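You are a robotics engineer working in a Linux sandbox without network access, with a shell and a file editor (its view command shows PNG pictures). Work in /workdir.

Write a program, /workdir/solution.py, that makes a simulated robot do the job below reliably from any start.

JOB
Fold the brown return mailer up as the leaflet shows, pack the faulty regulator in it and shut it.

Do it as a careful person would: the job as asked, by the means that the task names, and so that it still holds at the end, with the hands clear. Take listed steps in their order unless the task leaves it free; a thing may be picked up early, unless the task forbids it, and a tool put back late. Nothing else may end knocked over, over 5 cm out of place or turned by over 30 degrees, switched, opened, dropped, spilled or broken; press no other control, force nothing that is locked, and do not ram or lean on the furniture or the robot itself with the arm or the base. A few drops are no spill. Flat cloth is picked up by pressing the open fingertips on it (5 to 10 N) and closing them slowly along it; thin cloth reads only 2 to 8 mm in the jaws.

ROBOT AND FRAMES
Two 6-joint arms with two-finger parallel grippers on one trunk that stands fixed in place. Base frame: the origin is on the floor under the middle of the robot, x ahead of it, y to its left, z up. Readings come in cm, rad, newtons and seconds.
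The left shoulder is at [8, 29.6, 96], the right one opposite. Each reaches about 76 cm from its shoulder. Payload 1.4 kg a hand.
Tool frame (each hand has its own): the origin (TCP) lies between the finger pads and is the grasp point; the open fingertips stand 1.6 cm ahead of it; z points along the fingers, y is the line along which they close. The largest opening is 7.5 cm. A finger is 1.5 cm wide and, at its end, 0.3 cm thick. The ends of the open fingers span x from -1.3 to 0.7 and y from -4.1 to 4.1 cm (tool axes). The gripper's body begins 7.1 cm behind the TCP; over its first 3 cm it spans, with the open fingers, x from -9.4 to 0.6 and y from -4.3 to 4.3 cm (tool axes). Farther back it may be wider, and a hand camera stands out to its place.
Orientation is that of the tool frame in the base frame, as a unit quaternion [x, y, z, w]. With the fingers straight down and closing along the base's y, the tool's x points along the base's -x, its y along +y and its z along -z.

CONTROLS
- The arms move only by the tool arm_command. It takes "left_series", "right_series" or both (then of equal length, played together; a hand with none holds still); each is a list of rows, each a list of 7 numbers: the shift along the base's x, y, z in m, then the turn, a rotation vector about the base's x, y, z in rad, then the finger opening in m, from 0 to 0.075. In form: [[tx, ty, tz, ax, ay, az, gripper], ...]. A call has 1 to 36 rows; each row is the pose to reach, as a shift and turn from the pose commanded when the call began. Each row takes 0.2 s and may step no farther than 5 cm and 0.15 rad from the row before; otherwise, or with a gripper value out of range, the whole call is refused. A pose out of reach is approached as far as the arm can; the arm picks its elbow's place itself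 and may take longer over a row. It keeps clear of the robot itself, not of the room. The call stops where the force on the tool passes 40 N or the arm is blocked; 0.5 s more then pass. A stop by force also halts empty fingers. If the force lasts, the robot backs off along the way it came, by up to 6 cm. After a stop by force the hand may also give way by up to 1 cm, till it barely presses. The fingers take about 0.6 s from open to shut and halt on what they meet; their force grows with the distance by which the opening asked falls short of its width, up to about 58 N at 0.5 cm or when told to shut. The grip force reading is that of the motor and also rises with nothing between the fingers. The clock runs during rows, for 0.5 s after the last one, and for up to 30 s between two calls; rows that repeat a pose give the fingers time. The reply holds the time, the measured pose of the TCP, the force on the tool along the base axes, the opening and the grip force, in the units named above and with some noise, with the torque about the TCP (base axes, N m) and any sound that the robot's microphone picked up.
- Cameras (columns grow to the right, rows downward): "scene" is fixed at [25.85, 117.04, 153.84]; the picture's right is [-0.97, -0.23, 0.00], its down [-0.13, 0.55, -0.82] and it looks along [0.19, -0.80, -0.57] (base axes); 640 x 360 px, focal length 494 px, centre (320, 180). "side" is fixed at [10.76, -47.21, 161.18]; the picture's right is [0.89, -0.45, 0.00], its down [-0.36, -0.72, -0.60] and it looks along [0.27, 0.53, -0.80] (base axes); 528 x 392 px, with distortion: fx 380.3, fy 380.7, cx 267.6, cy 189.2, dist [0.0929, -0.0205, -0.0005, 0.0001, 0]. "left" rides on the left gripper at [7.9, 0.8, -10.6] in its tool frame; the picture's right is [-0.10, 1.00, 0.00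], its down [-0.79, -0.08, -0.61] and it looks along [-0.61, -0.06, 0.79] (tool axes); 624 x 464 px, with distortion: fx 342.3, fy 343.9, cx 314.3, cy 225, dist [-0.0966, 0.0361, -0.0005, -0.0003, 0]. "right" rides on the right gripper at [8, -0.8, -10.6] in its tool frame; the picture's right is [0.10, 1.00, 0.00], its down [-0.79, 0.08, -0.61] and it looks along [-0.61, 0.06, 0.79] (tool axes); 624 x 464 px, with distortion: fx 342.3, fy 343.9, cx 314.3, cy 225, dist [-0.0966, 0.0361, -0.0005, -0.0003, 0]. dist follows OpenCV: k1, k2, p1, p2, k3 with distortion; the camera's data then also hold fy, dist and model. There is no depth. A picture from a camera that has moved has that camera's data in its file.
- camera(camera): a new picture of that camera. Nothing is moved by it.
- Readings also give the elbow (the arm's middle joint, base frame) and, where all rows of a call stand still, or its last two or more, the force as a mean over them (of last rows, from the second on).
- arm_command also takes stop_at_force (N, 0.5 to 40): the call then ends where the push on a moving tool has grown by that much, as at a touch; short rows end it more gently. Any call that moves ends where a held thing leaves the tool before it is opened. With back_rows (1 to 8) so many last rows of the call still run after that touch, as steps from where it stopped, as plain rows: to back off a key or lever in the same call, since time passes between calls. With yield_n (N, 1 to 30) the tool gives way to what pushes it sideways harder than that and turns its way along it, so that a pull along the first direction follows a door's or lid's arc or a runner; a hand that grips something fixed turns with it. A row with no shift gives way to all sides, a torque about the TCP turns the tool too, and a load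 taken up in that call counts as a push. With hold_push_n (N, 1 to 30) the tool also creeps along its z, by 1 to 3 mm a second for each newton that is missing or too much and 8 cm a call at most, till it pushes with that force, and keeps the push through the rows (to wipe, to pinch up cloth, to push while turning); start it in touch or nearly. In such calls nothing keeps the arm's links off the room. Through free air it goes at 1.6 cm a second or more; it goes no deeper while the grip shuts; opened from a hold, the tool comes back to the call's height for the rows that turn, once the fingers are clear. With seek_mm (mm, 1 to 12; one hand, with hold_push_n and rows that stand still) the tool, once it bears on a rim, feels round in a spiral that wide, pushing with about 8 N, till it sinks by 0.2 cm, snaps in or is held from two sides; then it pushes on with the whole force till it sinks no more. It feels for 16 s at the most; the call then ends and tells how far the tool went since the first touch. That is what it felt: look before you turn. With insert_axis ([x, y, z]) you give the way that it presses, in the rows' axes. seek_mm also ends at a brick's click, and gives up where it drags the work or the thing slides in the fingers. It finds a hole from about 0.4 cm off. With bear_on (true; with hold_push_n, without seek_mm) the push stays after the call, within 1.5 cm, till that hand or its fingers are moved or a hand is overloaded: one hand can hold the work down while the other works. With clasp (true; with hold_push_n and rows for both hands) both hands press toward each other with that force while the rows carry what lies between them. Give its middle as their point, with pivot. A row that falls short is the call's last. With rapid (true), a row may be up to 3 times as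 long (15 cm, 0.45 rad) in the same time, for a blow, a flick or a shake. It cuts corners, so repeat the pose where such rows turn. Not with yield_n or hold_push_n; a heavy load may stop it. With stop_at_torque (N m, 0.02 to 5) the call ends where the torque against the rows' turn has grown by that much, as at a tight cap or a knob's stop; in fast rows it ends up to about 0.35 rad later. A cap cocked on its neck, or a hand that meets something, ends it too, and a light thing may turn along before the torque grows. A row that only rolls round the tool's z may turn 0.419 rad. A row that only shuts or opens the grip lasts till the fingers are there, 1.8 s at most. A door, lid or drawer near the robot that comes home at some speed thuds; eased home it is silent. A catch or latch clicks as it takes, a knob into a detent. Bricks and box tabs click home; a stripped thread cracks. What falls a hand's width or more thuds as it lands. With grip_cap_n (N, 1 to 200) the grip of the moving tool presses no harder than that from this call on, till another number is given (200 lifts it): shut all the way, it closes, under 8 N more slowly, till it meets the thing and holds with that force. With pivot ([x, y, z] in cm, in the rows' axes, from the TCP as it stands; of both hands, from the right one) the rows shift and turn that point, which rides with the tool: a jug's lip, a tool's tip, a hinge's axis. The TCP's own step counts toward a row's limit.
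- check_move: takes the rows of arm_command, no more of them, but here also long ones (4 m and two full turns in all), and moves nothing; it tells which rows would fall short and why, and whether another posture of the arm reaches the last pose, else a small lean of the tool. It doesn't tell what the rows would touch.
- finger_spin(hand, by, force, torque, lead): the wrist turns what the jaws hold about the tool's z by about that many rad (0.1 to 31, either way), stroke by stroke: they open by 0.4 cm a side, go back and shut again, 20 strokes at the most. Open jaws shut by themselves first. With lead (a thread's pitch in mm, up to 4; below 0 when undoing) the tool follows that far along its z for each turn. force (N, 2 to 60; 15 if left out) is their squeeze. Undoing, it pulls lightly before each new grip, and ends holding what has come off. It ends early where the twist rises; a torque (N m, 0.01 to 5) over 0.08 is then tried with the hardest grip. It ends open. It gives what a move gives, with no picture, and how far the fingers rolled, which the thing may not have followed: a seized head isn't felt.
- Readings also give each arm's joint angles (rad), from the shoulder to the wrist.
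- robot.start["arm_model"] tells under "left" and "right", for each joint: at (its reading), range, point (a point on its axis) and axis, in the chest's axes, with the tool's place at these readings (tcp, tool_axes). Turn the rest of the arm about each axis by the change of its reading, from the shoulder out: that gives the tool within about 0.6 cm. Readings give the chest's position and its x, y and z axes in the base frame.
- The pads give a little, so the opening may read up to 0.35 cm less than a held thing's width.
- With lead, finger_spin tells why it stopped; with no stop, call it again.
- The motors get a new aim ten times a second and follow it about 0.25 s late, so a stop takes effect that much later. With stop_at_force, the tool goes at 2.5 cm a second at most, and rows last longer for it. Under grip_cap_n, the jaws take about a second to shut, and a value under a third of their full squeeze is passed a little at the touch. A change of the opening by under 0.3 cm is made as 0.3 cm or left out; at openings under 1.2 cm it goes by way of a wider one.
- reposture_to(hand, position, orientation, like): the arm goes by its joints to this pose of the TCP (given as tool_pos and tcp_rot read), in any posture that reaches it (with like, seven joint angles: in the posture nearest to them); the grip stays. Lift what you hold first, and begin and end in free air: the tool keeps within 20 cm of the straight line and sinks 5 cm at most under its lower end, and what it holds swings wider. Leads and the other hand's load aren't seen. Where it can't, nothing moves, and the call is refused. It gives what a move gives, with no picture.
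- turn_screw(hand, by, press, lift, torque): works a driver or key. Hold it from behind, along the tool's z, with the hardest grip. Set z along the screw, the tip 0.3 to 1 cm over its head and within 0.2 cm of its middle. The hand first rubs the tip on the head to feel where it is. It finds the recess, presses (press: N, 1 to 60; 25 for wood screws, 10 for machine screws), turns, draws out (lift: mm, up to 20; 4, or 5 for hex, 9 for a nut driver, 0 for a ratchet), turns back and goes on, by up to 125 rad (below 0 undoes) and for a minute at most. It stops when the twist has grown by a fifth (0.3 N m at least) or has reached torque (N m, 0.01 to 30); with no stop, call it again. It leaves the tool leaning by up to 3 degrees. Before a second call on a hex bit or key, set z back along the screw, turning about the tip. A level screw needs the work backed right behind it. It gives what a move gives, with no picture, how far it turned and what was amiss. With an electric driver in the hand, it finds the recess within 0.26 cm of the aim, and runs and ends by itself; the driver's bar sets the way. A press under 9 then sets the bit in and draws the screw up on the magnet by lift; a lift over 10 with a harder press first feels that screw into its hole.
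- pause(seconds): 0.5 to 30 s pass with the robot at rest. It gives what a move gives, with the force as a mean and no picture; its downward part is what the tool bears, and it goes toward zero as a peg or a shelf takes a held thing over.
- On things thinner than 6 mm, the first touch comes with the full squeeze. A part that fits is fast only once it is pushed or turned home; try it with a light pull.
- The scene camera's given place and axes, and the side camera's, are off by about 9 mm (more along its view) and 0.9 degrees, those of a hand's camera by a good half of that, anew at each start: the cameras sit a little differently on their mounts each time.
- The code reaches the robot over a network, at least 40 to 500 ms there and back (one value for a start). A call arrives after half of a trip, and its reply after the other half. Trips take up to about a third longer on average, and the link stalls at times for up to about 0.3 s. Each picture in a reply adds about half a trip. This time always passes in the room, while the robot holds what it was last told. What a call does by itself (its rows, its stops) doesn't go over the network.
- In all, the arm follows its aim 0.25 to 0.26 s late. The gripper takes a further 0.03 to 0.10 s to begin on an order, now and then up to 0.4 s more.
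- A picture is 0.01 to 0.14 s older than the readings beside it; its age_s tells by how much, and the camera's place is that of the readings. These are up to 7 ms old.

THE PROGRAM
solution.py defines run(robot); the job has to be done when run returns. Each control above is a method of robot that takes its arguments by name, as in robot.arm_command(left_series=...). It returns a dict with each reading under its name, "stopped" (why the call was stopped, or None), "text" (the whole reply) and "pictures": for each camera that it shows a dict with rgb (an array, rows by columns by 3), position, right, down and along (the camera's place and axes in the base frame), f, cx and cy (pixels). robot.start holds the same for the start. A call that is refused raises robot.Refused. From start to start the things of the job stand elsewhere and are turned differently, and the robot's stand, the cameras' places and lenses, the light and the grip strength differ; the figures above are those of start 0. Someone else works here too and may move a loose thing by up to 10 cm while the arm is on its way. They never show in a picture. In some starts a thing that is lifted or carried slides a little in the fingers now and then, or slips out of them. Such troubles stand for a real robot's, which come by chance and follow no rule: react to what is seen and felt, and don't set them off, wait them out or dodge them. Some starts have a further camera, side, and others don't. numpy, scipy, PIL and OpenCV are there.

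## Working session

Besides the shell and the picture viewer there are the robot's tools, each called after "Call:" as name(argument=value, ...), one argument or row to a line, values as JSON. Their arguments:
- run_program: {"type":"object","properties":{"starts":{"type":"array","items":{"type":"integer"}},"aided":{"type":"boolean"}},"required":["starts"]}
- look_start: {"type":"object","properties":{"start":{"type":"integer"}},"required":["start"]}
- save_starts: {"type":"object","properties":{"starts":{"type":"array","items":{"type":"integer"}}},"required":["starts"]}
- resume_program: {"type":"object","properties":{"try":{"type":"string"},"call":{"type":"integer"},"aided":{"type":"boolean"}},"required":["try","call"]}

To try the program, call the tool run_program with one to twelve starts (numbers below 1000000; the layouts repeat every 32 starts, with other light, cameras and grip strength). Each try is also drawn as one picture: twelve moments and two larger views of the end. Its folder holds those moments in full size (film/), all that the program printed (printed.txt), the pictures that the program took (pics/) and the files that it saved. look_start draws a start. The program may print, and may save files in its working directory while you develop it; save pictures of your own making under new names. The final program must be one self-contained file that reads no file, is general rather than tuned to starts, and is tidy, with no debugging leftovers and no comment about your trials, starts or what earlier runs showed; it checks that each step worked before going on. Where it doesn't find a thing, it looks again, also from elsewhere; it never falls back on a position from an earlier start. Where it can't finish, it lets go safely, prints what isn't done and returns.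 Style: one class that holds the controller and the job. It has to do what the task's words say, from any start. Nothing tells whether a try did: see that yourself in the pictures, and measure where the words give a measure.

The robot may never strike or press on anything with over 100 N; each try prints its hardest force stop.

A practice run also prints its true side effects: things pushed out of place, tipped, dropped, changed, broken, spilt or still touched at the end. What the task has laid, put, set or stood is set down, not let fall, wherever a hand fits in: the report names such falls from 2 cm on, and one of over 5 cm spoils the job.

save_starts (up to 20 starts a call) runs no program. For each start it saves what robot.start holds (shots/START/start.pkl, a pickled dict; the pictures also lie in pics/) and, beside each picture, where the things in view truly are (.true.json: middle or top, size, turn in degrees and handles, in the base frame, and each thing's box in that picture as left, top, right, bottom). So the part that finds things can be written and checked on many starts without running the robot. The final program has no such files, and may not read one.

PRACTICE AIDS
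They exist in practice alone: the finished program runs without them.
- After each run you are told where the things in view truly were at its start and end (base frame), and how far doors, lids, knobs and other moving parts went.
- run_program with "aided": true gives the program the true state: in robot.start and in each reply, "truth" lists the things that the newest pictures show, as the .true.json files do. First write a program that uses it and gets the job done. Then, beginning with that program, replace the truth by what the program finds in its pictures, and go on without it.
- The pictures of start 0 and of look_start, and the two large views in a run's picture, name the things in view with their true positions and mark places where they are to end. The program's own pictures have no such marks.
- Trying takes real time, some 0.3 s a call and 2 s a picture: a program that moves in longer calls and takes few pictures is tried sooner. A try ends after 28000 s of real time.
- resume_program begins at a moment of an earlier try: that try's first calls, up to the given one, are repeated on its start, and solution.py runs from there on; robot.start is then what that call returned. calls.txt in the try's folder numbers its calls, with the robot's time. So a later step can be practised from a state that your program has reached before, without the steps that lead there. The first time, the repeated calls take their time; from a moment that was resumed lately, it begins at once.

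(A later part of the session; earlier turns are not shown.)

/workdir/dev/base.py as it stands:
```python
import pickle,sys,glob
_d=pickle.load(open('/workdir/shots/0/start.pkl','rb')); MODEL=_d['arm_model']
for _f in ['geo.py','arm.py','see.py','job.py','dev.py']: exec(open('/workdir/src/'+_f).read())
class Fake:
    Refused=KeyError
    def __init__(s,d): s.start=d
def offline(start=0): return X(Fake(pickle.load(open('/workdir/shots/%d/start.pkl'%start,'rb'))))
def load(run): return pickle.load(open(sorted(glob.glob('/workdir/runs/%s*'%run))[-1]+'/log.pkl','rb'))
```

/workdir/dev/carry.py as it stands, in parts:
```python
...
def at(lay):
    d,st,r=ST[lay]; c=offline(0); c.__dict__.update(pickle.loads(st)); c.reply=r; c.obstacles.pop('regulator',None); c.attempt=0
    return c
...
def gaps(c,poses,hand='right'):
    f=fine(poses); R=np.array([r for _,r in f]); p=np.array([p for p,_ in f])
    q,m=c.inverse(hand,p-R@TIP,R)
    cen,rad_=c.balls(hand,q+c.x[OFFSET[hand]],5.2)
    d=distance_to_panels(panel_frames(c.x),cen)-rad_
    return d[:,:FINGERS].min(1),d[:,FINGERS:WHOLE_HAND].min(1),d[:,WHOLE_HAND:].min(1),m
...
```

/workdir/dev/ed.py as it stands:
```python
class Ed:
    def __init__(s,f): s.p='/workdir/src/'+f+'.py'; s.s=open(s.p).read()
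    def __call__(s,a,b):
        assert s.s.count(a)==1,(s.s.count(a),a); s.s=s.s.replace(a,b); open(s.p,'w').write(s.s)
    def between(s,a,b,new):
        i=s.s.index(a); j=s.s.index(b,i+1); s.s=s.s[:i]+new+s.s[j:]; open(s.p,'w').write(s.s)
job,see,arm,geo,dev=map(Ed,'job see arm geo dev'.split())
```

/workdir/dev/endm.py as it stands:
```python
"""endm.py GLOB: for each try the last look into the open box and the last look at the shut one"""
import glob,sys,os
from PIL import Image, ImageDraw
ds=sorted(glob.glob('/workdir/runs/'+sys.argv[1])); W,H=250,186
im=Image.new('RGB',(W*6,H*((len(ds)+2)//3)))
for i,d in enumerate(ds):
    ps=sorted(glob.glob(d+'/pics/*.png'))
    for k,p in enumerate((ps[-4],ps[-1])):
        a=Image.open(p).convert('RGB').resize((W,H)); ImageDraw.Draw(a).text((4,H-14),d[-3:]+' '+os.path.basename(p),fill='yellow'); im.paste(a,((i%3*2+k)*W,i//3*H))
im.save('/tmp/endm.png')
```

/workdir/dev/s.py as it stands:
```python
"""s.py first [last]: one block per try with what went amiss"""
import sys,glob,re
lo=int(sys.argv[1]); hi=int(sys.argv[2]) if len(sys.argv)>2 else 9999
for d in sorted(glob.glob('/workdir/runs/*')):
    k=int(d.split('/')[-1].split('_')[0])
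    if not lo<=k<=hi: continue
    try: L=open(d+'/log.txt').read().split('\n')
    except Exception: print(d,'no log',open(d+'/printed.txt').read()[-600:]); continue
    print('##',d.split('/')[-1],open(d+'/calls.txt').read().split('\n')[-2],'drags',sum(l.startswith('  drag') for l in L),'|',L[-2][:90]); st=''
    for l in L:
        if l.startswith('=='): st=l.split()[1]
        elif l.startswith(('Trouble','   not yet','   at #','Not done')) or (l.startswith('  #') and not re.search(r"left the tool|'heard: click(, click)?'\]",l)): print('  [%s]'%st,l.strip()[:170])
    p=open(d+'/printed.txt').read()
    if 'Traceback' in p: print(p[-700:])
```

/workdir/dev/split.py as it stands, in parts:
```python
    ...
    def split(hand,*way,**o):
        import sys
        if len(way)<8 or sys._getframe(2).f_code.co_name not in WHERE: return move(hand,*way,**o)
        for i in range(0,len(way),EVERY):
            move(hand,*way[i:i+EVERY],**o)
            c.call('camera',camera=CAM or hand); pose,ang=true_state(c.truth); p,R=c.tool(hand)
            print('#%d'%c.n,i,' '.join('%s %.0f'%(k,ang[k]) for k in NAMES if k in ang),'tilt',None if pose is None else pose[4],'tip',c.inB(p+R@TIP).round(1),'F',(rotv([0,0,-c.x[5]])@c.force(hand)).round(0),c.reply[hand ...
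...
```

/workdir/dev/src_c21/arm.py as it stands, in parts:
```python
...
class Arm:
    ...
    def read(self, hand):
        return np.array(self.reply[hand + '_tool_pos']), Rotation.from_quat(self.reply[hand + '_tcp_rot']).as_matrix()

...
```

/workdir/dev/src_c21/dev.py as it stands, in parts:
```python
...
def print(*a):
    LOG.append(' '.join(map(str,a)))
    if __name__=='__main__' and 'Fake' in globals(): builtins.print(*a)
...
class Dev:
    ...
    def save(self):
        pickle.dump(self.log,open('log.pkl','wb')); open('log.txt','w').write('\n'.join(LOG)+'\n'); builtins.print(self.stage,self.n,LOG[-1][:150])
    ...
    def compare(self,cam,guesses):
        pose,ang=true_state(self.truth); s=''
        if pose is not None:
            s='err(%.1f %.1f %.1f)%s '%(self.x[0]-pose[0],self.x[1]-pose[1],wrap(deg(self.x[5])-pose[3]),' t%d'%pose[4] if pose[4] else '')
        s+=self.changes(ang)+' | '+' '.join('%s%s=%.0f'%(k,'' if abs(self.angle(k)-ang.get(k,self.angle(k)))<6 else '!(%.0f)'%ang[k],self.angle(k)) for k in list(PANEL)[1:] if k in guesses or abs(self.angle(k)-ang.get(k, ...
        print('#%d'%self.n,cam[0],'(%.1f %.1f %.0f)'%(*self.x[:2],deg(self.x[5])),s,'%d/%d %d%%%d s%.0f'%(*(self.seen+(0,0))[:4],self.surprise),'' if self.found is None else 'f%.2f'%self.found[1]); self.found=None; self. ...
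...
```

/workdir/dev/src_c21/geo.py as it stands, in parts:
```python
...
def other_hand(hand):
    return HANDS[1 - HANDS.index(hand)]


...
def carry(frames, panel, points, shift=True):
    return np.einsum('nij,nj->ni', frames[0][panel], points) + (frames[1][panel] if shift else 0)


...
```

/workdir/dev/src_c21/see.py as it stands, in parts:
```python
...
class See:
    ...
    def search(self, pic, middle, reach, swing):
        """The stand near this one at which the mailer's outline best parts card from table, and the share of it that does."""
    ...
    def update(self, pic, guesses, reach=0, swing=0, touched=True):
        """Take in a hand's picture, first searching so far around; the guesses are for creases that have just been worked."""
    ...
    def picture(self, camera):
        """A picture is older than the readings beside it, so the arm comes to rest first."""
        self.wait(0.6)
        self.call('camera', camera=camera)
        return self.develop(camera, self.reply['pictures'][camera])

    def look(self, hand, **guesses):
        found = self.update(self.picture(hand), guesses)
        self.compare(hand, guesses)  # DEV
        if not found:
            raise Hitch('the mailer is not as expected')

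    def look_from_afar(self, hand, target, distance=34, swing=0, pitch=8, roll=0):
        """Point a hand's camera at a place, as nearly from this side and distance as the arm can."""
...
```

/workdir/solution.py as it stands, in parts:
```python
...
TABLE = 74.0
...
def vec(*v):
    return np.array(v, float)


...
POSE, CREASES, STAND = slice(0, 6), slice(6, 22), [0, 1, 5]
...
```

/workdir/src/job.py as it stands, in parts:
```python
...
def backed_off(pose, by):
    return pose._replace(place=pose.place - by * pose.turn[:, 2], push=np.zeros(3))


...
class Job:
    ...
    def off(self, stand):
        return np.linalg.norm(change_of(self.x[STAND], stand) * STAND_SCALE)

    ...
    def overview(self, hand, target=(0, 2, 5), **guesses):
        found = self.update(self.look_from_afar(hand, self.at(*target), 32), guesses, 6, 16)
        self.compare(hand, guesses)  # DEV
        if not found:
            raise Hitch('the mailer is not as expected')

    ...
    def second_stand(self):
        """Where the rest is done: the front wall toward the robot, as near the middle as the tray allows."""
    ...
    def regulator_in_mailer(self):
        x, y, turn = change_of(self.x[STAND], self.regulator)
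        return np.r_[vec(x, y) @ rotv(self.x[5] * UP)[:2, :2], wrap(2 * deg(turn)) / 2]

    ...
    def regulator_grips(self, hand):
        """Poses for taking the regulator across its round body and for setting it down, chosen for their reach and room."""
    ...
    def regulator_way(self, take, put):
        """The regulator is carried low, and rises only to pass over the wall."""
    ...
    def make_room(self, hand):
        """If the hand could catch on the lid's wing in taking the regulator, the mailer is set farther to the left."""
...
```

Call:
run_program(
  starts=[247,244,239,234,231,224],
)

```text
start 247: the program ran to its end; ended at 1155 s after 413 calls; force stops 0; side effects: none; picture: runs/178_start247/film.png
truly, at the start (base frame, cm): brown return mailer middle [49.2, 24.4, 74.1], turned -77.0 degrees; faulty regulator middle [58.2, -8.5, 76.0], turned -45.0 degrees; brown return mailer inside top [49.6, 24.5, 74.3], turned -77.0 degrees; brown return mailer front wall middle [41.1, 22.6, 74.1], turned to 0.0 degrees (shut 90.0, open 0.0); brown return mailer left front ear middle [38.7, 33.8, 74.1], turned to -0.0 degrees (shut 90.0, open 0.0); brown return mailer right front ear middle [43.8, 11.4, 74.1], turned to -0.0 degrees (shut 90.0, open 0.0); brown return mailer left outer wall middle [46.5, 36.1, 74.1], turned to -0.0 degrees (shut 90.0, open 0.0); brown return mailer left wall top middle [45.8, 39.0, 74.1], turned to 0.0 degrees (shut 90.0, open 0.0); brown return mailer right outer wall middle [51.8, 12.7, 74.1], turned to -0.0 degrees (shut 90.0, open 0.0); brown return mailer left inner wall middle [45.2, 41.9, 74.1], turned to 0.0 degrees (shut 90.0, open 0.0); brown return mailer right wall top middle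 [52.5, 9.8, 74.1], turned to 0.0 degrees (shut 90.0, open 0.0); brown return mailer back wall middle [57.3, 26.3, 74.1], turned to -0.0 degrees (shut 90.0, open 0.0); brown return mailer right inner wall middle [53.2, 7.0, 74.1], turned to 0.0 degrees (shut 90.0, open 0.0); brown return mailer left back ear middle [54.6, 37.4, 74.1], turned to 0.0 degrees (shut 90.0, open 0.0); brown return mailer right back ear middle [59.7, 15.1, 74.1], turned to 0.0 degrees (shut 90.0, open 0.0); brown return mailer lid middle [65.2, 28.1, 74.1], turned to -0.0 degrees (shut 90.0, open 0.0)
truly, at the end (base frame, cm): brown return mailer middle [41.0, 16.1, 74.1], turned -87.0 degrees; brown return mailer inside top [41.4, 16.1, 74.3], turned -87.0 degrees; brown return mailer left wall top middle [40.6, 25.1, 79.4], turned to 91.4 degrees (shut 90.0, open 0.0); brown return mailer left front ear middle [37.4, 25.0, 76.7], turned to 89.5 degrees (shut 90.0, open 0.0); brown return mailer left outer wall middle [40.6, 25.4, 76.8], turned to 89.5 degrees (shut 90.0, open 0.0); brown return mailer left inner wall middle [40.6, 24.7, 76.8], turned to 87.9 degrees (shut 90.0, open 0.0); brown return mailer left lid wing middle [40.7, 24.2, 77.3], turned to 92.9 degrees (shut 90.0, open 0.0); brown return mailer left back ear middle [43.7, 25.2, 76.6], turned to 89.5 degrees (shut 90.0, open 0.0); brown return mailer lid middle [41.1, 16.1, 79.2], turned to 91.0 degrees (shut 90.0, open 0.0); brown return mailer front wall middle [35.3, 15.8, 76.8], turned to 89.1 degrees (shut 90.0, open 0.0); brown return mailer tuck flap middle [35.6, 15.9, 76.7], turned to 88.5 degrees (shut 90.0, open 0.0); brown return mailer back wall middle [46.6, 16.4, 76.8], turned to 91.4 degrees (shut 90.0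, open 0.0)
truly, parts that move: brown return mailer front wall turns from 90 (shut) to 0 (open) degrees: 0 at the start, 0 to 93 on the way, 89.1 at the end; brown return mailer left front ear turns from 90 (shut) to 0 (open) degrees: -0 at the start, -0 to 167.2 on the way, 89.5 at the end; brown return mailer right front ear turns from 90 (shut) to 0 (open) degrees: -0 at the start, -0 to 155.5 on the way, 89.5 at the end; brown return mailer left outer wall turns from 90 (shut) to 0 (open) degrees: -0 at the start, -0.1 to 90.5 on the way, 89.5 at the end; brown return mailer left wall top turns from 90 (shut) to 0 (open) degrees: 0 at the start, 0 to 99.1 on the way, 91.4 at the end; brown return mailer right outer wall turns from 90 (shut) to 0 (open) degrees: -0 at the start, -0 to 90.5 on the way, 89.5 at the end; brown return mailer left inner wall turns from 90 (shut) to 0 (open) degrees: 0 at the start, 0 to 110.1 on the way, 87.9 at the end; brown return mailer right wall top turns from 90 (shut) to 0 (open) degrees: 0 at the start, 0 to 99.3 on the way, 92.4 at the end
The regulator is packed and the mailer is shut.

start 244: the program ran to its end; ended at 1351 s after 511 calls; force stops 0; side effects: none; picture: runs/178_start244/film.png
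truly, at the start (base frame, cm): brown return mailer middle [46.5, 22.1, 74.1], turned -34.0 degrees; faulty regulator middle [60.0, -11.6, 76.0], turned 126.0 degrees; brown return mailer inside top [46.7, 22.5, 74.3], turned -34.0 degrees; brown return mailer left wall top middle [34.1, 30.6, 74.1], turned to -0.0 degrees (shut 90.0, open 0.0); brown return mailer left inner wall middle [31.7, 32.2, 74.1], turned to -0.0 degrees (shut 90.0, open 0.0); brown return mailer left outer wall middle [36.6, 28.9, 74.1], turned to -0.0 degrees (shut 90.0, open 0.0); brown return mailer left front ear middle [32.4, 21.9, 74.1], turned to -0.0 degrees (shut 90.0, open 0.0); brown return mailer left back ear middle [41.6, 35.3, 74.1], turned to 0.0 degrees (shut 90.0, open 0.0); brown return mailer front wall middle [41.8, 15.3, 74.1], turned to 0.0 degrees (shut 90.0, open 0.0); brown return mailer back wall middle [51.2, 29.0, 74.1], turned to -0.0 degrees (shut 90.0, open 0.0); brown return mailer left lid wing middle [47.5, 41.5, 74.1], turned to 0.0 degrees (shut 90.0, open 0.0); brown return mailer lid middle [55.8, 35.7, 74.1], turned to -0.0 degrees (shut 90.0, open 0.0); brown return mailer right front ear middle [51.3, 8.9, 74.1], turned to -0.0 degrees (shut 90.0, open 0.0); brown return mailer right outer wall middle [56.4, 15.3, 74.1], turned to -0.0 degrees (shut 90.0, open 0.0); brown return mailer right back ear middle [60.6, 22.4, 74.1], turned to 0.0 degrees (shut 90.0, open 0.0); brown return mailer right wall top middle [58.8, 13.7, 74.1], turned to 0.0 degrees (shut 90.0, open 0.0)
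truly, at the end (base frame, cm): brown return mailer middle [40.6, 18.0, 74.1], turned -89.0 degrees; faulty regulator middle [40.7, 17.6, 75.9], turned -107.0 degrees; brown return mailer inside top [41.0, 18.0, 74.3], turned -89.0 degrees; brown return mailer left wall top middle [40.5, 27.0, 79.4], turned to 91.6 degrees (shut 90.0, open 0.0); brown return mailer left front ear middle [37.3, 27.0, 76.7], turned to 89.5 degrees (shut 90.0, open 0.0); brown return mailer left outer wall middle [40.5, 27.3, 76.8], turned to 89.5 degrees (shut 90.0, open 0.0); brown return mailer left inner wall middle [40.5, 26.6, 76.8], turned to 87.6 degrees (shut 90.0, open 0.0); brown return mailer left lid wing middle [40.5, 26.2, 77.3], turned to 91.2 degrees (shut 90.0, open 0.0); brown return mailer left back ear middle [43.6, 27.0, 76.6], turned to 89.5 degrees (shut 90.0, open 0.0); brown return mailer front wall middle [34.9, 17.9, 76.8], turned to 89.2 degrees (shut 90.0, open 0.0); brown return mailer lid middle [40.7, 18.0, 79.2], turned to 91.2 degrees (shut 90.0, open 0.0); brown return mailer tuck flap middle [35.2, 17.9, 76.7], turned to 88.3 degrees (shut 90.0, open 0.0); brown return mailer back wall middle [46.2, 18.1, 76.8], turned to 91.2 degrees (shut 90.0, open 0.0); brown return mailer right wall top middle [40.7, 9.0, 79.4], turned to 91.9 degrees (shut 90.0, open 0.0); brown return mailer right lid wing middle [40.7, 9.9, 77.3], turned to 93.0 degrees (shut 90.0, open 0.0); brown return mailer right front ear middle [37.5, 8.9, 76.7], turned to 89.5 degrees (shut 90.0, open 0.0)
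truly, parts that move: brown return mailer left wall top turns from 90 (shut) to 0 (open) degrees: -0 at the start, -0.1 to 98.3 on the way, 91.6 at the end; brown return mailer left inner wall turns from 90 (shut) to 0 (open) degrees: -0 at the start, -0 to 110.9 on the way, 87.6 at the end; brown return mailer left outer wall turns from 90 (shut) to 0 (open) degrees: -0 at the start, -0.2 to 90.5 on the way, 89.5 at the end; brown return mailer left front ear turns from 90 (shut) to 0 (open) degrees: -0 at the start, -0 to 162.4 on the way, 89.5 at the end; brown return mailer left back ear turns from 90 (shut) to 0 (open) degrees: 0 at the start, -44.6 to 143.9 on the way, 89.5 at the end; brown return mailer front wall turns from 90 (shut) to 0 (open) degrees: 0 at the start, 0 to 94.5 on the way, 89.2 at the end; brown return mailer back wall turns from 90 (shut) to 0 (open) degrees: -0 at the start, -0.1 to 150.7 on the way, 91.2 at the end; brown return mailer left lid wing turns from 90 (shut) to 0 (open) degrees: 0 at the start, 0 to 153 on the way, 91.2 at the end
Trouble while rolling in a side wall: the mailer is not as expected
Trouble while rolling in a side wall: the mailer is not as expected
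Trouble while folding the crease "wingL": the mailer is not as expected
Trouble while folding the crease "wingL": the mailer is not as expected
The regulator is packed and the mailer is shut.

start 239: the program ran to its end; ended at 1168 s after 458 calls; force stops 0; side effects: none; picture: runs/178_start239/film.png
truly, at the start (base frame, cm): brown return mailer middle [49.6, 32.7, 74.1], turned 50.0 degrees; faulty regulator middle [50.5, -6.0, 76.0], turned 151.0 degrees; brown return mailer inside top [49.3, 32.9, 74.3], turned 50.0 degrees; brown return mailer left lid wing middle [30.4, 35.6, 74.1], turned to 0.0 degrees (shut 90.0, open 0.0); brown return mailer left back ear middle [35.9, 29.2, 74.1], turned to 0.0 degrees (shut 90.0, open 0.0); brown return mailer left inner wall middle [38.0, 19.0, 74.1], turned to 0.0 degrees (shut 90.0, open 0.0); brown return mailer left wall top middle [39.9, 21.2, 74.1], turned to 0.0 degrees (shut 90.0, open 0.0); brown return mailer left outer wall middle [41.8, 23.5, 74.1], turned to -0.0 degrees (shut 90.0, open 0.0); brown return mailer lid middle [37.0, 43.3, 74.1], turned to -0.0 degrees (shut 90.0, open 0.0); brown return mailer back wall middle [43.2, 38.1, 74.1], turned to -0.0 degrees (shut 90.0, open 0.0); brown return mailer tuck flap middle [31.1, 48.3, 74.1], turned to -0.0 degrees (shut 90.0, open 0.0); brown return mailer left front ear middle [48.4, 18.7, 74.1], turned to -0.0 degrees (shut 90.0, open 0.0); brown return mailer right lid wing middle [43.4, 51.1, 74.1], turned to 0.0 degrees (shut 90.0, open 0.0); brown return mailer front wall middle [55.9, 27.4, 74.1], turned to 0.0 degrees (shut 90.0, open 0.0); brown return mailer right back ear middle [50.7, 46.7, 74.1], turned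 to 0.0 degrees (shut 90.0, open 0.0); brown return mailer right outer wall middle [57.3, 41.9, 74.1], turned to -0.0 degrees (shut 90.0, open 0.0)
truly, at the end (base frame, cm): brown return mailer middle [39.7, 15.4, 74.1], turned -91.0 degrees; faulty regulator middle [40.4, 15.0, 75.9], turned -110.0 degrees; brown return mailer inside top [40.1, 15.4, 74.3], turned -91.0 degrees; brown return mailer left wall top middle [39.8, 24.4, 79.4], turned to 92.6 degrees (shut 90.0, open 0.0); brown return mailer left front ear middle [36.6, 24.4, 76.7], turned to 89.5 degrees (shut 90.0, open 0.0); brown return mailer left outer wall middle [39.8, 24.7, 76.8], turned to 89.5 degrees (shut 90.0, open 0.0); brown return mailer left inner wall middle [39.8, 24.0, 76.8], turned to 86.6 degrees (shut 90.0, open 0.0); brown return mailer left lid wing middle [39.8, 23.5, 77.3], turned to 92.7 degrees (shut 90.0, open 0.0); brown return mailer left back ear middle [42.9, 24.3, 76.6], turned to 89.5 degrees (shut 90.0, open 0.0); brown return mailer front wall middle [34.0, 15.5, 76.8], turned to 89.2 degrees (shut 90.0, open 0.0); brown return mailer lid middle [39.7, 15.4, 79.2], turned to 91.2 degrees (shut 90.0, open 0.0); brown return mailer tuck flap middle [34.3, 15.5, 76.7], turned to 88.4 degrees (shut 90.0, open 0.0); brown return mailer back wall middle [45.3, 15.3, 76.8], turned to 91.2 degrees (shut 90.0, open 0.0)
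truly, parts that move: brown return mailer left lid wing turns from 90 (shut) to 0 (open) degrees: 0 at the start, 0 to 155.5 on the way, 92.7 at the end; brown return mailer left back ear turns from 90 (shut) to 0 (open) degrees: 0 at the start, -51.5 to 147.8 on the way, 89.5 at the end; brown return mailer left inner wall turns from 90 (shut) to 0 (open) degrees: 0 at the start, 0 to 110.5 on the way, 86.6 at the end; brown return mailer left wall top turns from 90 (shut) to 0 (open) degrees: 0 at the start, -0.2 to 98.9 on the way, 92.6 at the end; brown return mailer left outer wall turns from 90 (shut) to 0 (open) degrees: -0 at the start, -0.2 to 90.5 on the way, 89.5 at the end; brown return mailer lid turns from 90 (shut) to 0 (open) degrees: -0 at the start, -8.9 to 91.2 on the way, 91.2 at the end; brown return mailer back wall turns from 90 (shut) to 0 (open) degrees: -0 at the start, -0.1 to 152.5 on the way, 91.2 at the end; brown return mailer tuck flap turns from 90 (shut) to 0 (open) degrees: -0 at the start, -0 to 126.3 on the way, 88.4 at the end
The regulator is packed and the mailer is shut.

start 234: the program ran to its end; ended at 1351 s after 458 calls; force stops 0; side effects: none; picture: runs/178_start234/film.png
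truly, at the start (base frame, cm): brown return mailer middle [33.7, 23.0, 74.1], turned -105.0 degrees; faulty regulator middle [50.1, -14.2, 76.0], turned 149.0 degrees; brown return mailer inside top [34.1, 22.9, 74.3], turned -105.0 degrees; brown return mailer left outer wall middle [36.7, 34.6, 74.1], turned to -0.0 degrees (shut 90.0, open 0.0); brown return mailer front wall middle [25.7, 25.1, 74.1], turned to 0.0 degrees (shut 90.0, open 0.0); brown return mailer left front ear middle [28.7, 36.1, 74.1], turned to -0.0 degrees (shut 90.0, open 0.0); brown return mailer left wall top middle [37.5, 37.5, 74.1], turned to 0.0 degrees (shut 90.0, open 0.0); brown return mailer back wall middle [41.7, 20.8, 74.1], turned to -0.0 degrees (shut 90.0, open 0.0); brown return mailer left back ear middle [44.5, 32.0, 74.1], turned to 0.0 degrees (shut 90.0, open 0.0); brown return mailer left inner wall middle [38.2, 40.3, 74.1], turned to 0.0 degrees (shut 90.0, open 0.0); brown return mailer right outer wall middle [30.6, 11.4, 74.1], turned to -0.0 degrees (shut 90.0, open 0.0); brown return mailer right front ear middle [22.9, 13.9, 74.1], turned to -0.0 degrees (shut 90.0, open 0.0); brown return mailer lid middle [49.6, 18.8, 74.1], turned to -0.0 degrees (shut 90.0, open 0.0); brown return mailer left lid wing middle [52.3, 28.5, 74.1], turned to 0.0 degrees (shut 90.0, open 0.0); brown return mailer right back ear middle [38.7, 9.8, 74.1], turned to 0.0 degrees (shut 90.0, open 0.0); brown return mailer right wall top middle [29.9, 8.5, 74.1], turned to 0.0 degrees (shut 90.0, open 0.0)
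truly, at the end (base frame, cm): brown return mailer middle [38.7, 16.6, 74.1], turned -87.0 degrees; faulty regulator middle [39.6, 15.8, 75.9], turned -88.0 degrees; brown return mailer inside top [39.0, 16.6, 74.3], turned -87.0 degrees; brown return mailer left wall top middle [38.2, 25.6, 79.4], turned to 91.7 degrees (shut 90.0, open 0.0); brown return mailer left front ear middle [35.0, 25.4, 76.7], turned to 89.5 degrees (shut 90.0, open 0.0); brown return mailer left outer wall middle [38.1, 26.0, 76.8], turned to 89.5 degrees (shut 90.0, open 0.0); brown return mailer left inner wall middle [38.2, 25.2, 76.8], turned to 87.5 degrees (shut 90.0, open 0.0); brown return mailer left lid wing middle [38.2, 24.7, 77.3], turned to 93.2 degrees (shut 90.0, open 0.0); brown return mailer left back ear middle [41.3, 25.8, 76.6], turned to 89.5 degrees (shut 90.0, open 0.0); brown return mailer lid middle [38.7, 16.6, 79.2], turned to 91.1 degrees (shut 90.0, open 0.0); brown return mailer front wall middle [33.0, 16.3, 76.8], turned to 89.1 degrees (shut 90.0, open 0.0); brown return mailer tuck flap middle [33.3, 16.3, 76.7], turned to 88.4 degrees (shut 90.0, open 0.0); brown return mailer back wall middle [44.2, 16.9, 76.8], turned to 91.3 degrees (shut 90.0, open 0.0); regulator tray middle [50.4, -14.4, 74.7], turned 149.0 degrees; brown return mailer right wall top middle [39.1, 7.6, 79.4], turned to 91.5 degrees (shut 90.0, open 0.0); brown return mailer right lid wing middle [39.1, 8.5, 77.3], turned to 93.3 degrees (shut 90.0, open 0.0)
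truly, parts that move: brown return mailer left outer wall turns from 90 (shut) to 0 (open) degrees: -0 at the start, -0 to 90.5 on the way, 89.5 at the end; brown return mailer front wall turns from 90 (shut) to 0 (open) degrees: 0 at the start, 0 to 95.3 on the way, 89.1 at the end; brown return mailer left front ear turns from 90 (shut) to 0 (open) degrees: -0 at the start, -0 to 167.5 on the way, 89.5 at the end; brown return mailer left wall top turns from 90 (shut) to 0 (open) degrees: 0 at the start, 0 to 98 on the way, 91.7 at the end; brown return mailer back wall turns from 90 (shut) to 0 (open) degrees: -0 at the start, -0 to 151.9 on the way, 91.3 at the end; brown return mailer left back ear turns from 90 (shut) to 0 (open) degrees: 0 at the start, -49.1 to 147.6 on the way, 89.5 at the end; brown return mailer left inner wall turns from 90 (shut) to 0 (open) degrees: 0 at the start, 0 to 111 on the way, 87.5 at the end; brown return mailer right outer wall turns from 90 (shut) to 0 (open) degrees: -0 at the start, -0 to 90.5 on the way, 89.5 at the end
The regulator is packed and the mailer is shut.

start 231: the program ran to its end; ended at 1034 s after 389 calls; force stops 0; side effects: none; picture: runs/178_start231/film.png
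truly, at the start (base frame, cm): brown return mailer middle [46.5, 20.9, 74.1], turned -17.0 degrees; faulty regulator middle [52.2, -13.7, 76.0], turned 155.0 degrees; brown return mailer inside top [46.7, 21.3, 74.3], turned -17.0 degrees; brown return mailer left back ear middle [38.1, 32.2, 74.1], turned to 0.0 degrees (shut 90.0, open 0.0); brown return mailer left lid wing middle [41.9, 39.8, 74.1], turned to 0.0 degrees (shut 90.0, open 0.0); brown return mailer left outer wall middle [35.1, 24.5, 74.1], turned to -0.0 degrees (shut 90.0, open 0.0); brown return mailer left wall top middle [32.2, 25.4, 74.1], turned to -0.0 degrees (shut 90.0, open 0.0); brown return mailer left inner wall middle [29.4, 26.3, 74.1], turned to 0.0 degrees (shut 90.0, open 0.0); brown return mailer back wall middle [49.0, 28.9, 74.1], turned to -0.0 degrees (shut 90.0, open 0.0); brown return mailer lid middle [51.5, 36.6, 74.1], turned to -0.0 degrees (shut 90.0, open 0.0); brown return mailer left front ear middle [33.2, 16.6, 74.1], turned to -0.0 degrees (shut 90.0, open 0.0); brown return mailer tuck flap middle [53.8, 44.0, 74.1], turned to -0.0 degrees (shut 90.0, open 0.0); brown return mailer front wall middle [44.1, 13.0, 74.1], turned to 0.0 degrees (shut 90.0, open 0.0); brown return mailer right lid wing middle [61.2, 33.7, 74.1], turned to 0.0 degrees (shut 90.0, open 0.0); brown return mailer right back ear middle [59.9, 25.3, 74.1], turned to 0.0 degrees (shut 90.0, open 0.0); brown return mailer right outer wall middle [58.0, 17.3, 74.1], turned to -0.0 degrees (shut 90.0, open 0.0)
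truly, at the end (base frame, cm): brown return mailer middle [40.3, 12.7, 74.1], turned -88.0 degrees; brown return mailer inside top [40.7, 12.7, 74.3], turned -88.0 degrees; brown return mailer left wall top middle [39.9, 21.7, 79.5], turned to 87.7 degrees (shut 90.0, open 0.0); brown return mailer left front ear middle [36.7, 21.6, 76.7], turned to 89.5 degrees (shut 90.0, open 0.0); brown return mailer left outer wall middle [39.9, 22.1, 76.8], turned to 89.5 degrees (shut 90.0, open 0.0); brown return mailer left inner wall middle [39.9, 21.4, 76.9], turned to 91.5 degrees (shut 90.0, open 0.0); brown return mailer left lid wing middle [39.9, 20.8, 77.3], turned to 93.7 degrees (shut 90.0, open 0.0); brown return mailer left back ear middle [43.0, 21.9, 76.6], turned to 89.5 degrees (shut 90.0, open 0.0); brown return mailer lid middle [40.3, 12.7, 79.2], turned to 91.0 degrees (shut 90.0, open 0.0); brown return mailer front wall middle [34.6, 12.5, 76.8], turned to 89.1 degrees (shut 90.0, open 0.0); brown return mailer tuck flap middle [34.9, 12.5, 76.7], turned to 88.5 degrees (shut 90.0, open 0.0); regulator tray middle [52.6, -13.9, 74.7], turned 155.0 degrees; brown return mailer back wall middle [45.8, 12.9, 76.8], turned to 91.4 degrees (shut 90.0, open 0.0)
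truly, parts that move: brown return mailer left back ear turns from 90 (shut) to 0 (open) degrees: 0 at the start, -51.1 to 148.4 on the way, 89.5 at the end; brown return mailer left lid wing turns from 90 (shut) to 0 (open) degrees: 0 at the start, 0 to 157.4 on the way, 93.7 at the end; brown return mailer left outer wall turns from 90 (shut) to 0 (open) degrees: -0 at the start, -0 to 90.5 on the way, 89.5 at the end; brown return mailer left wall top turns from 90 (shut) to 0 (open) degrees: -0 at the start, -0 to 98.3 on the way, 87.7 at the end; brown return mailer left inner wall turns from 90 (shut) to 0 (open) degrees: 0 at the start, 0 to 108 on the way, 91.5 at the end; brown return mailer back wall turns from 90 (shut) to 0 (open) degrees: -0 at the start, -0.1 to 152.4 on the way, 91.4 at the end; brown return mailer lid turns from 90 (shut) to 0 (open) degrees: -0 at the start, -9.2 to 91 on the way, 91 at the end; brown return mailer left front ear turns from 90 (shut) to 0 (open) degrees: -0 at the start, -0 to 167.4 on the way, 89.5 at the end
The regulator is packed and the mailer is shut.

start 224: the program ran to its end; ended at 1000 s after 375 calls; force stops 0; side effects: none; picture: runs/178_start224/film.png
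truly, at the start (base frame, cm): brown return mailer middle [43.1, 24.0, 74.1], turned 34.0 degrees; faulty regulator middle [49.6, -11.9, 76.0], turned -152.0 degrees; brown return mailer inside top [42.8, 24.4, 74.3], turned 34.0 degrees; brown return mailer left back ear middle [29.0, 24.3, 74.1], turned to 0.0 degrees (shut 90.0, open 0.0); brown return mailer left lid wing middle [25.4, 32.0, 74.1], turned to 0.0 degrees (shut 90.0, open 0.0); brown return mailer back wall middle [38.4, 30.9, 74.1], turned to -0.0 degrees (shut 90.0, open 0.0); brown return mailer left outer wall middle [33.1, 17.3, 74.1], turned to -0.0 degrees (shut 90.0, open 0.0); brown return mailer left wall top middle [30.7, 15.6, 74.1], turned to 0.0 degrees (shut 90.0, open 0.0); brown return mailer lid middle [33.8, 37.6, 74.1], turned to -0.0 degrees (shut 90.0, open 0.0); brown return mailer left inner wall middle [28.2, 13.9, 74.1], turned to 0.0 degrees (shut 90.0, open 0.0); brown return mailer tuck flap middle [29.4, 44.0, 74.1], turned to -0.0 degrees (shut 90.0, open 0.0); brown return mailer left front ear middle [38.2, 10.8, 74.1], turned to -0.0 degrees (shut 90.0, open 0.0); brown return mailer right lid wing middle [42.1, 43.4, 74.1], turned to 0.0 degrees (shut 90.0, open 0.0); brown return mailer front wall middle [47.7, 17.2, 74.1], turned to 0.0 degrees (shut 90.0, open 0.0); brown return mailer right back ear middle [47.9, 37.2, 74.1], turned to 0.0 degrees (shut 90.0, open 0.0); brown return mailer right outer wall middle [53.0, 30.8, 74.1], turned to -0.0 degrees (shut 90.0, open 0.0)
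truly, at the end (base frame, cm): brown return mailer middle [41.4, 10.0, 74.1], turned -91.0 degrees; faulty regulator middle [42.3, 9.1, 75.9], turned -93.0 degrees; brown return mailer inside top [41.8, 10.0, 74.3], turned -91.0 degrees; brown return mailer left wall top middle [41.6, 19.0, 79.5], turned to 90.3 degrees (shut 90.0, open 0.0); brown return mailer left front ear middle [38.4, 19.1, 76.7], turned to 89.5 degrees (shut 90.0, open 0.0); brown return mailer left outer wall middle [41.6, 19.4, 76.8], turned to 89.5 degrees (shut 90.0, open 0.0); brown return mailer left inner wall middle [41.6, 18.6, 76.8], turned to 88.9 degrees (shut 90.0, open 0.0); brown return mailer left lid wing middle [41.6, 18.1, 77.3], turned to 92.7 degrees (shut 90.0, open 0.0); brown return mailer left back ear middle [44.7, 18.9, 76.6], turned to 89.5 degrees (shut 90.0, open 0.0); brown return mailer front wall middle [35.7, 10.1, 76.8], turned to 89.1 degrees (shut 90.0, open 0.0); brown return mailer tuck flap middle [36.0, 10.1, 76.7], turned to 88.5 degrees (shut 90.0, open 0.0); brown return mailer lid middle [41.4, 10.0, 79.2], turned to 91.1 degrees (shut 90.0, open 0.0); regulator tray middle [49.9, -11.7, 74.7], turned -152.0 degrees; brown return mailer back wall middle [47.0, 9.9, 76.8], turned to 91.3 degrees (shut 90.0, open 0.0)
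truly, parts that move: brown return mailer left back ear turns from 90 (shut) to 0 (open) degrees: 0 at the start, -43 to 153.1 on the way, 89.5 at the end; brown return mailer left lid wing turns from 90 (shut) to 0 (open) degrees: 0 at the start, 0 to 155.6 on the way, 92.7 at the end; brown return mailer back wall turns from 90 (shut) to 0 (open) degrees: -0 at the start, -0.1 to 150.3 on the way, 91.3 at the end; brown return mailer left outer wall turns from 90 (shut) to 0 (open) degrees: -0 at the start, -0.1 to 90.5 on the way, 89.5 at the end; brown return mailer left wall top turns from 90 (shut) to 0 (open) degrees: 0 at the start, 0 to 98.9 on the way, 90.3 at the end; brown return mailer lid turns from 90 (shut) to 0 (open) degrees: -0 at the start, -7.9 to 91.1 on the way, 91.1 at the end; brown return mailer left inner wall turns from 90 (shut) to 0 (open) degrees: 0 at the start, 0 to 111 on the way, 88.9 at the end; brown return mailer tuck flap turns from 90 (shut) to 0 (open) degrees: -0 at the start, -0 to 126.3 on the way, 88.5 at the end
The regulator is packed and the mailer is shut.
```

```bash
cd /workdir; python3 dev/endm.py '178_*'; cp /tmp/endm.png /tmp/endm178.png; python3 - <<'E'
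from PIL import Image, ImageDraw
import glob,os
fs=sorted(glob.glob('runs/178_start244/pics/*_*.png'))
fs=[f for f in fs if int(os.path.basename(f)[:3])>225]
print(len(fs))
W,H=156,116
im=Image.new('RGB',(10*W,((len(fs)+9)//10)*H))
for i,f in enumerate(fs):
    p=Image.open(f).resize((W,H)); d=ImageDraw.Draw(p); d.text((3,H-12),os.path.basename(f)[:5],fill='yellow'); im.paste(p,((i%10)*W,(i//10)*H))
im.save('/tmp/m.png')
E
python3 - <<'E'
import re
s=open('/workdir/src/see.py').read()
for name in ('update',):
    m=re.search(r'    def %s\(.*?(?=\n    def |\n    # ----|\Z)'%name,s,re.S)
    if m: print(m.group(0))
E
```

```text
72
    def update(self, pic, guesses, reach=0, swing=0, touched=True):
        """Take in a hand's picture, first searching so far around; the guesses are for creases that have just been worked."""
        self.moved_on(pic['camera'])
        if touched:
            self.loosen(STAND, vec(0.3, 0.3, rad(1)))
            self.unsettle(1)
        for name in self.fixed:
            self.expect(crease(name), rad(90), rad(1))
        for name, guess in guesses.items():
            self.expect(crease(name), rad(guess), rad(20))
        share, x, P = (0, None, None) if reach else self.track(pic, guesses, self.x[STAND])
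        if share < 0.62:
            stand, score = self.search(pic, self.x[STAND], reach or 12, swing or 32)
            self.found = stand * (1, 1, 57.3), score  # DEV
            if score > (0.3 if swing > 90 else 0.1):
                seen = self.seen, self.surprise  # DEV
                other = self.track(pic, guesses, stand, 150 if self.off(stand) > 2 else 30)
                if other[0] <= share + 0.08: self.seen, self.surprise = seen if share else (self.seen, self.surprise)  # DEV
                if other[0] > share + 0.08:
                    share, x, P = other
        if share:
            self.x, self.P = x, P
        return share > 0
```

View /tmp/endm178.png

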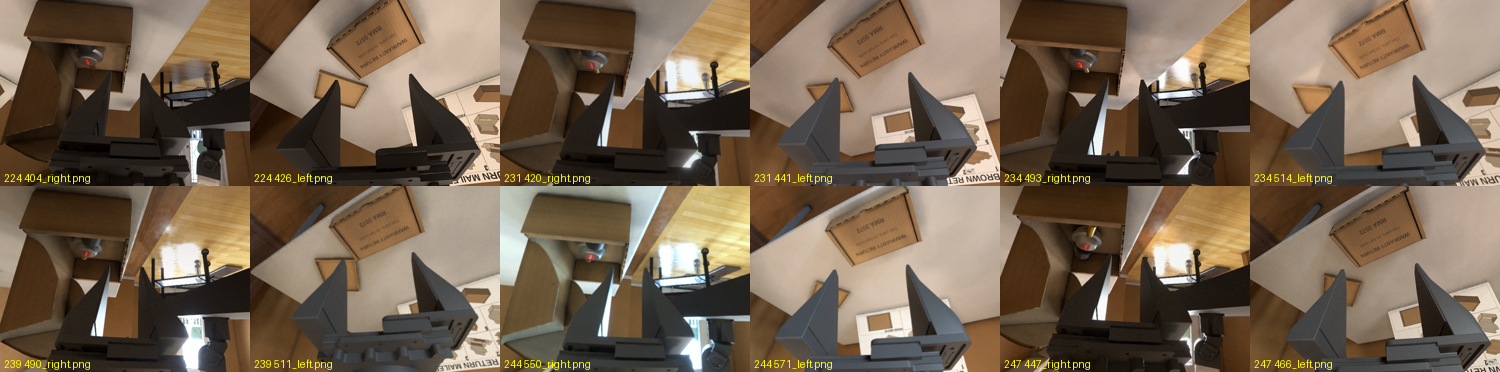

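View /tmp/m.png

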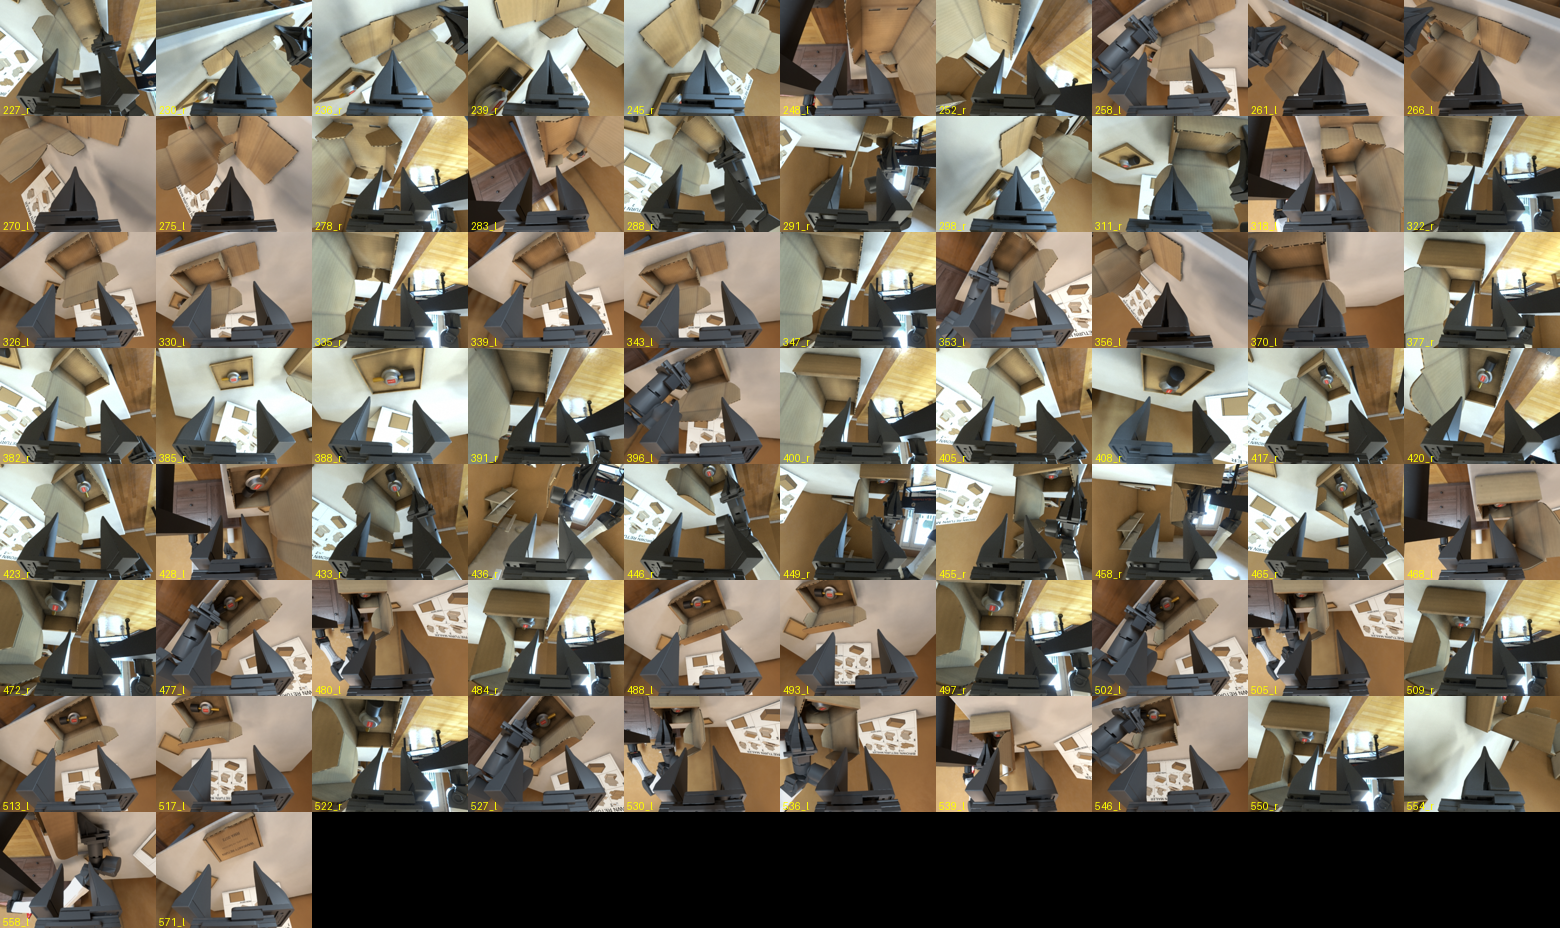

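```bash
cd /workdir; python3 - <<'E'
import re
for f in ('see','job'):
  s=open('/workdir/src/%s.py'%f).read()
  for name in ('look','track','find_mailer','take_stock','look_from_afar','picture'):
    m=re.search(r'    def %s\(.*?(?=\n    def |\n    # ----|\Z)'%name,s,re.S)
    if m: print(m.group(0))
E
grep -h "Trouble" runs/1[5-7][0-9]_start*/printed.txt | sort | uniq -c | sort -rn | head -20; grep -c "not as expected" runs/1[4-7][0-9]_start*/printed.txt | grep -v ":0"
```

```text
    def look(self, hand, **guesses):
        found = self.update(self.picture(hand), guesses)
        self.compare(hand, guesses)  # DEV
        if not found:
            raise Hitch('the mailer is not as expected')

    def track(self, pic, guesses, stand, least=0):
        """The share of edges that show (0 if it doesn't come out right) and the estimate, as fitted from this stand on."""
        before, begin = (self.x.copy(), self.P.copy()), self.x.copy()
        begin[STAND] += change_of(self.x[STAND], stand)
        if guesses:
            begin[STAND] = self.fit(pic, begin)[0][STAND]
        for name, guess in guesses.items():
            begin[crease(name)] = self.scan(pic, begin, name, guess)
            self.expect(crease(name), begin[crease(name)], rad(5))
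        x, information = self.fit(pic, begin)
        self.surprise = (x - self.x) @ np.linalg.solve(self.P, x - self.x)  # DEV
        if (x - self.x) @ np.linalg.solve(self.P, x - self.x) > 40:
            self.expect(STAND, begin[STAND], (1.5, 1.5, rad(4)))
            x, information = self.fit(pic, begin)
        (right, wrong), edges = self.overlap(pic, x), self.edges_found(pic, x, 2)
        share = ((edges > 0.3).sum() + 5) / (len(edges) + 7)
        self.seen = right, wrong, 100 * share, len(edges)  # DEV
        good = share > (0.42 if wrong < 40 + 0.2 * right else 0.53) and right >= least and wrong < 80 + right
        self.x, self.P = before
        return share * good, x, np.linalg.inv(information)

    def look_from_afar(self, hand, target, distance=34, swing=0, pitch=8, roll=0):
        """Point a hand's camera at a place, as nearly from this side and distance as the arm can."""
        out = target[:2] - self.arm[hand]['point'][0, :2]
        changes = lattice([0, -20, 20, -40, 40], np.arange(0, 50, 7), [0, -15, 15], [0, -5, 5, 10])
        views = changes[np.argsort(np.linalg.norm(changes / (2, 1, 1, 0.4), axis=1))] + (swing, pitch, roll, distance)
        R = np.array([down(deg(np.arctan2(out[1], out[0])) + view[0], *view[1:3]) for view in views])
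        p = target - R @ CAMERA - views[:, 3:] * (R @ SIGHT)
        q, margin = self.inverse(hand, p, R)
        usable = np.flatnonzero((margin > 0.2) & (self.clearance(hand, q, 7.5) > 3))
        if not len(usable):
            raise Hitch('no place to look from')
        self.travel(hand, (*self.aim_for(hand, p[usable[0]], R[usable[0]], np.zeros(3), np.zeros(3)), 7.5))
        return self.picture(hand)

    def picture(self, camera):
        """A picture is older than the readings beside it, so the arm comes to rest first."""
        self.wait(0.6)
        self.call('camera', camera=camera)
        return self.develop(camera, self.reply['pictures'][camera])

    def find_mailer(self, **creases):
        """Look for the mailer, first where it was and then all over the table; these creases may or may not have been folded."""
        cases = [{name: deg(x[crease(name)]) for name in creases} for x in (self.x, self.before) if creases] + [creases]
        for place in [self.at(0, 4, 0)[:2], *SEARCH_PLACES]:
            for hand in HANDS[::1 if place[1] > 0 else -1]:
                try:
                    pic = self.look_from_afar(hand, vec(*place, TABLE + 2), 38)
                except Hitch:
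                    continue
                found = any(self.update(pic, guesses, *around) for around in ((14, 40), (24, 180)) for guesses in cases)
                self.compare(hand, cases[0])  # DEV
                self.park(hand)
                if found:
                    return
        raise Hitch('the mailer is not to be seen')

    def take_stock(self, *names):
        """Find how these creases stand, whatever has become of them."""
        hand, middle = WORKER.get(names[0][-1], 'left'), CORNERS[PANEL[names[0]]].mean(0) * (1, 1, 0)
        pic = self.look_from_afar(hand, self.at(*self.on_panel(names[0], middle)), 32)
        self.update(pic, {}, 6, 16)
        guesses = self.likeliest(pic, names)
        found = self.update(pic, guesses, 6, 16)
        self.compare(hand, guesses)  # DEV
        if not found:
            raise Hitch('the mailer is not as expected')

      5 Trouble while packing the regulator: the mailer is not to be seen
      4 Trouble while folding the crease "tuck": the mailer is not as expected
      3 Trouble while packing the regulator: the fingers did not take the regulator by its body
      2 Trouble while rolling in a side wall: the mailer is not as expected
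      2 Trouble while packing the regulator: the mailer is not as expected
      2 Trouble while packing the regulator: stopped in row 5 (right hand): the held thing left the tool; the commanded pose is now the measured one
      2 Trouble while laying the blank out: the blank does not follow
      2 Trouble while folding the crease "wingL": the mailer is not as expected
      1 Trouble while shutting the lid: stopped in row 9 (right hand): the force on the tool passed its limit at 46 N (the readings are fr
      1 Trouble while packing the regulator: stopped in row 11 (right hand): the held thing left the tool; the commanded pose is now the measured one
      1 Trouble while packing the regulator: stopped in row 10 (right hand): the held thing left the tool; the commanded pose is now the measured one
      1 Trouble while folding the crease "tuck": stopped in row 10 (left hand): the force on the tool passed its limit at 40 N (the readings are from after the stop); the commanded pose is now the measured one
runs/151_start176/printed.txt:4
runs/175_start215/printed.txt:2
runs/178_start244/printed.txt:4
```

```bash
cd /workdir; python3 - <<'E'
exec(open('/workdir/dev/ed.py').read())
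import re
src={f:open('/workdir/src/%s.py'%f).read() for f in ('see','job')}
tool=see if 'def look(self' in src['see'] else job
tool("""    def look(self, hand, **guesses):
        found = self.update(self.picture(hand), guesses)
        self.compare(hand, guesses)  # DEV
        if not found:""","""    def look(self, hand, needed=True, **guesses):
        found = self.update(self.picture(hand), guesses)
        self.compare(hand, guesses)  # DEV
        if needed and not found:""")
job("""    def overview(self, hand, target=(0, 2, 5), **guesses):
        found = self.update(self.look_from_afar(hand, self.at(*target), 32), guesses, 6, 16)
        self.compare(hand, guesses)  # DEV
        if not found:""","""    def overview(self, hand, target=(0, 2, 5), needed=True, **guesses):
        found = self.update(self.look_from_afar(hand, self.at(*target), 32), guesses, 6, 16)
        self.compare(hand, guesses)  # DEV
        if needed and not found:""")
job('''give the commands for the rest."""
        for _ in range(3):''','''give the commands for the rest.

        A close view may show too little; from the third attempt on, the looks from afar that came before it will do.
        """
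        for _ in range(3):''')
job("""            self.look(hand)
            if self.off(stand) < 1.5:""","""            self.look(hand, needed=self.attempt < 2)
            if self.off(stand) < 1.5:""")
job("""carrying=True)
        self.overview(other_hand(hand))

    def fold_ear""","""carrying=True)
        self.overview(other_hand(hand), needed=self.attempt < 2)

    def fold_ear""")
E
cat > /tmp/t4.py <<'E'
exec(open('/workdir/dev/carry.py').read().split("if __name__")[0])
rng=np.random.default_rng(1); rows=[]
for i in range(60):
    c=at(int(rng.choice([2,5,11,12,27,30]))); moved=[]
    m=vec(rng.uniform(13,30),rng.uniform(-6,16)); c.regulator=np.r_[c.at(*m,0)[:2],rng.uniform(-3.14,3.14)]
    def hf(h): c.x[STAND]=c.second_stand(); moved.append(1)
    c.hold_front=hf; c.withdraw=lambda:None; c.overview=lambda h:None
    c.obstacles['regulator'] = vec(*c.regulator[:2] - 4, TABLE), vec(*c.regulator[:2] + 4, TABLE + 3.8)
    c.make_room('right')
    take,put=c.regulator_grips('right'); way=c.regulator_way(take,put); way[0]=backed_off(take,8)
    g=gaps(c,way); d=np.min(g[:3],0); seg=[d[i*8:i*8+8].min() for i in range(0,3)]
    if min(seg)<2.5: P('was %4.1f %4.1f'%tuple(m),'MOVED' if moved else '     ','reg %4.1f %4.1f %3.0f'%tuple(c.regulator_in_mailer()),len(way),' '.join('%4.1f'%s for s in seg)+' m%.2f'%g[3].min())
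E
time python3 /tmp/t4.py
```

```text
was 16.5 -0.2       reg 16.5 -0.2  -7 7  4.7  4.0  0.6 m0.89
was 13.7  5.6 MOVED reg 19.7  5.8  68 9  1.5  1.6  1.5 m0.91
was 21.2 13.7 MOVED reg 27.9 13.7  55 9  2.5  3.2  3.0 m0.36
was 16.9 12.5 MOVED reg 22.3 12.6  43 9  1.9  2.5  2.5 m0.15
was 13.3  4.9 MOVED reg 19.3  5.0  72 9  1.1  1.1  1.1 m0.26Traceback (most recent call last):
  File "<stdin>", line 28, in <module>
  File "<string>", line 4, in __call__
AssertionError: (0, 'carrying=True)\n        self.overview(other_hand(hand))\n\n    def fold_ear')

real	0m48.934s
user	0m48.832s
sys	0m0.184s
```

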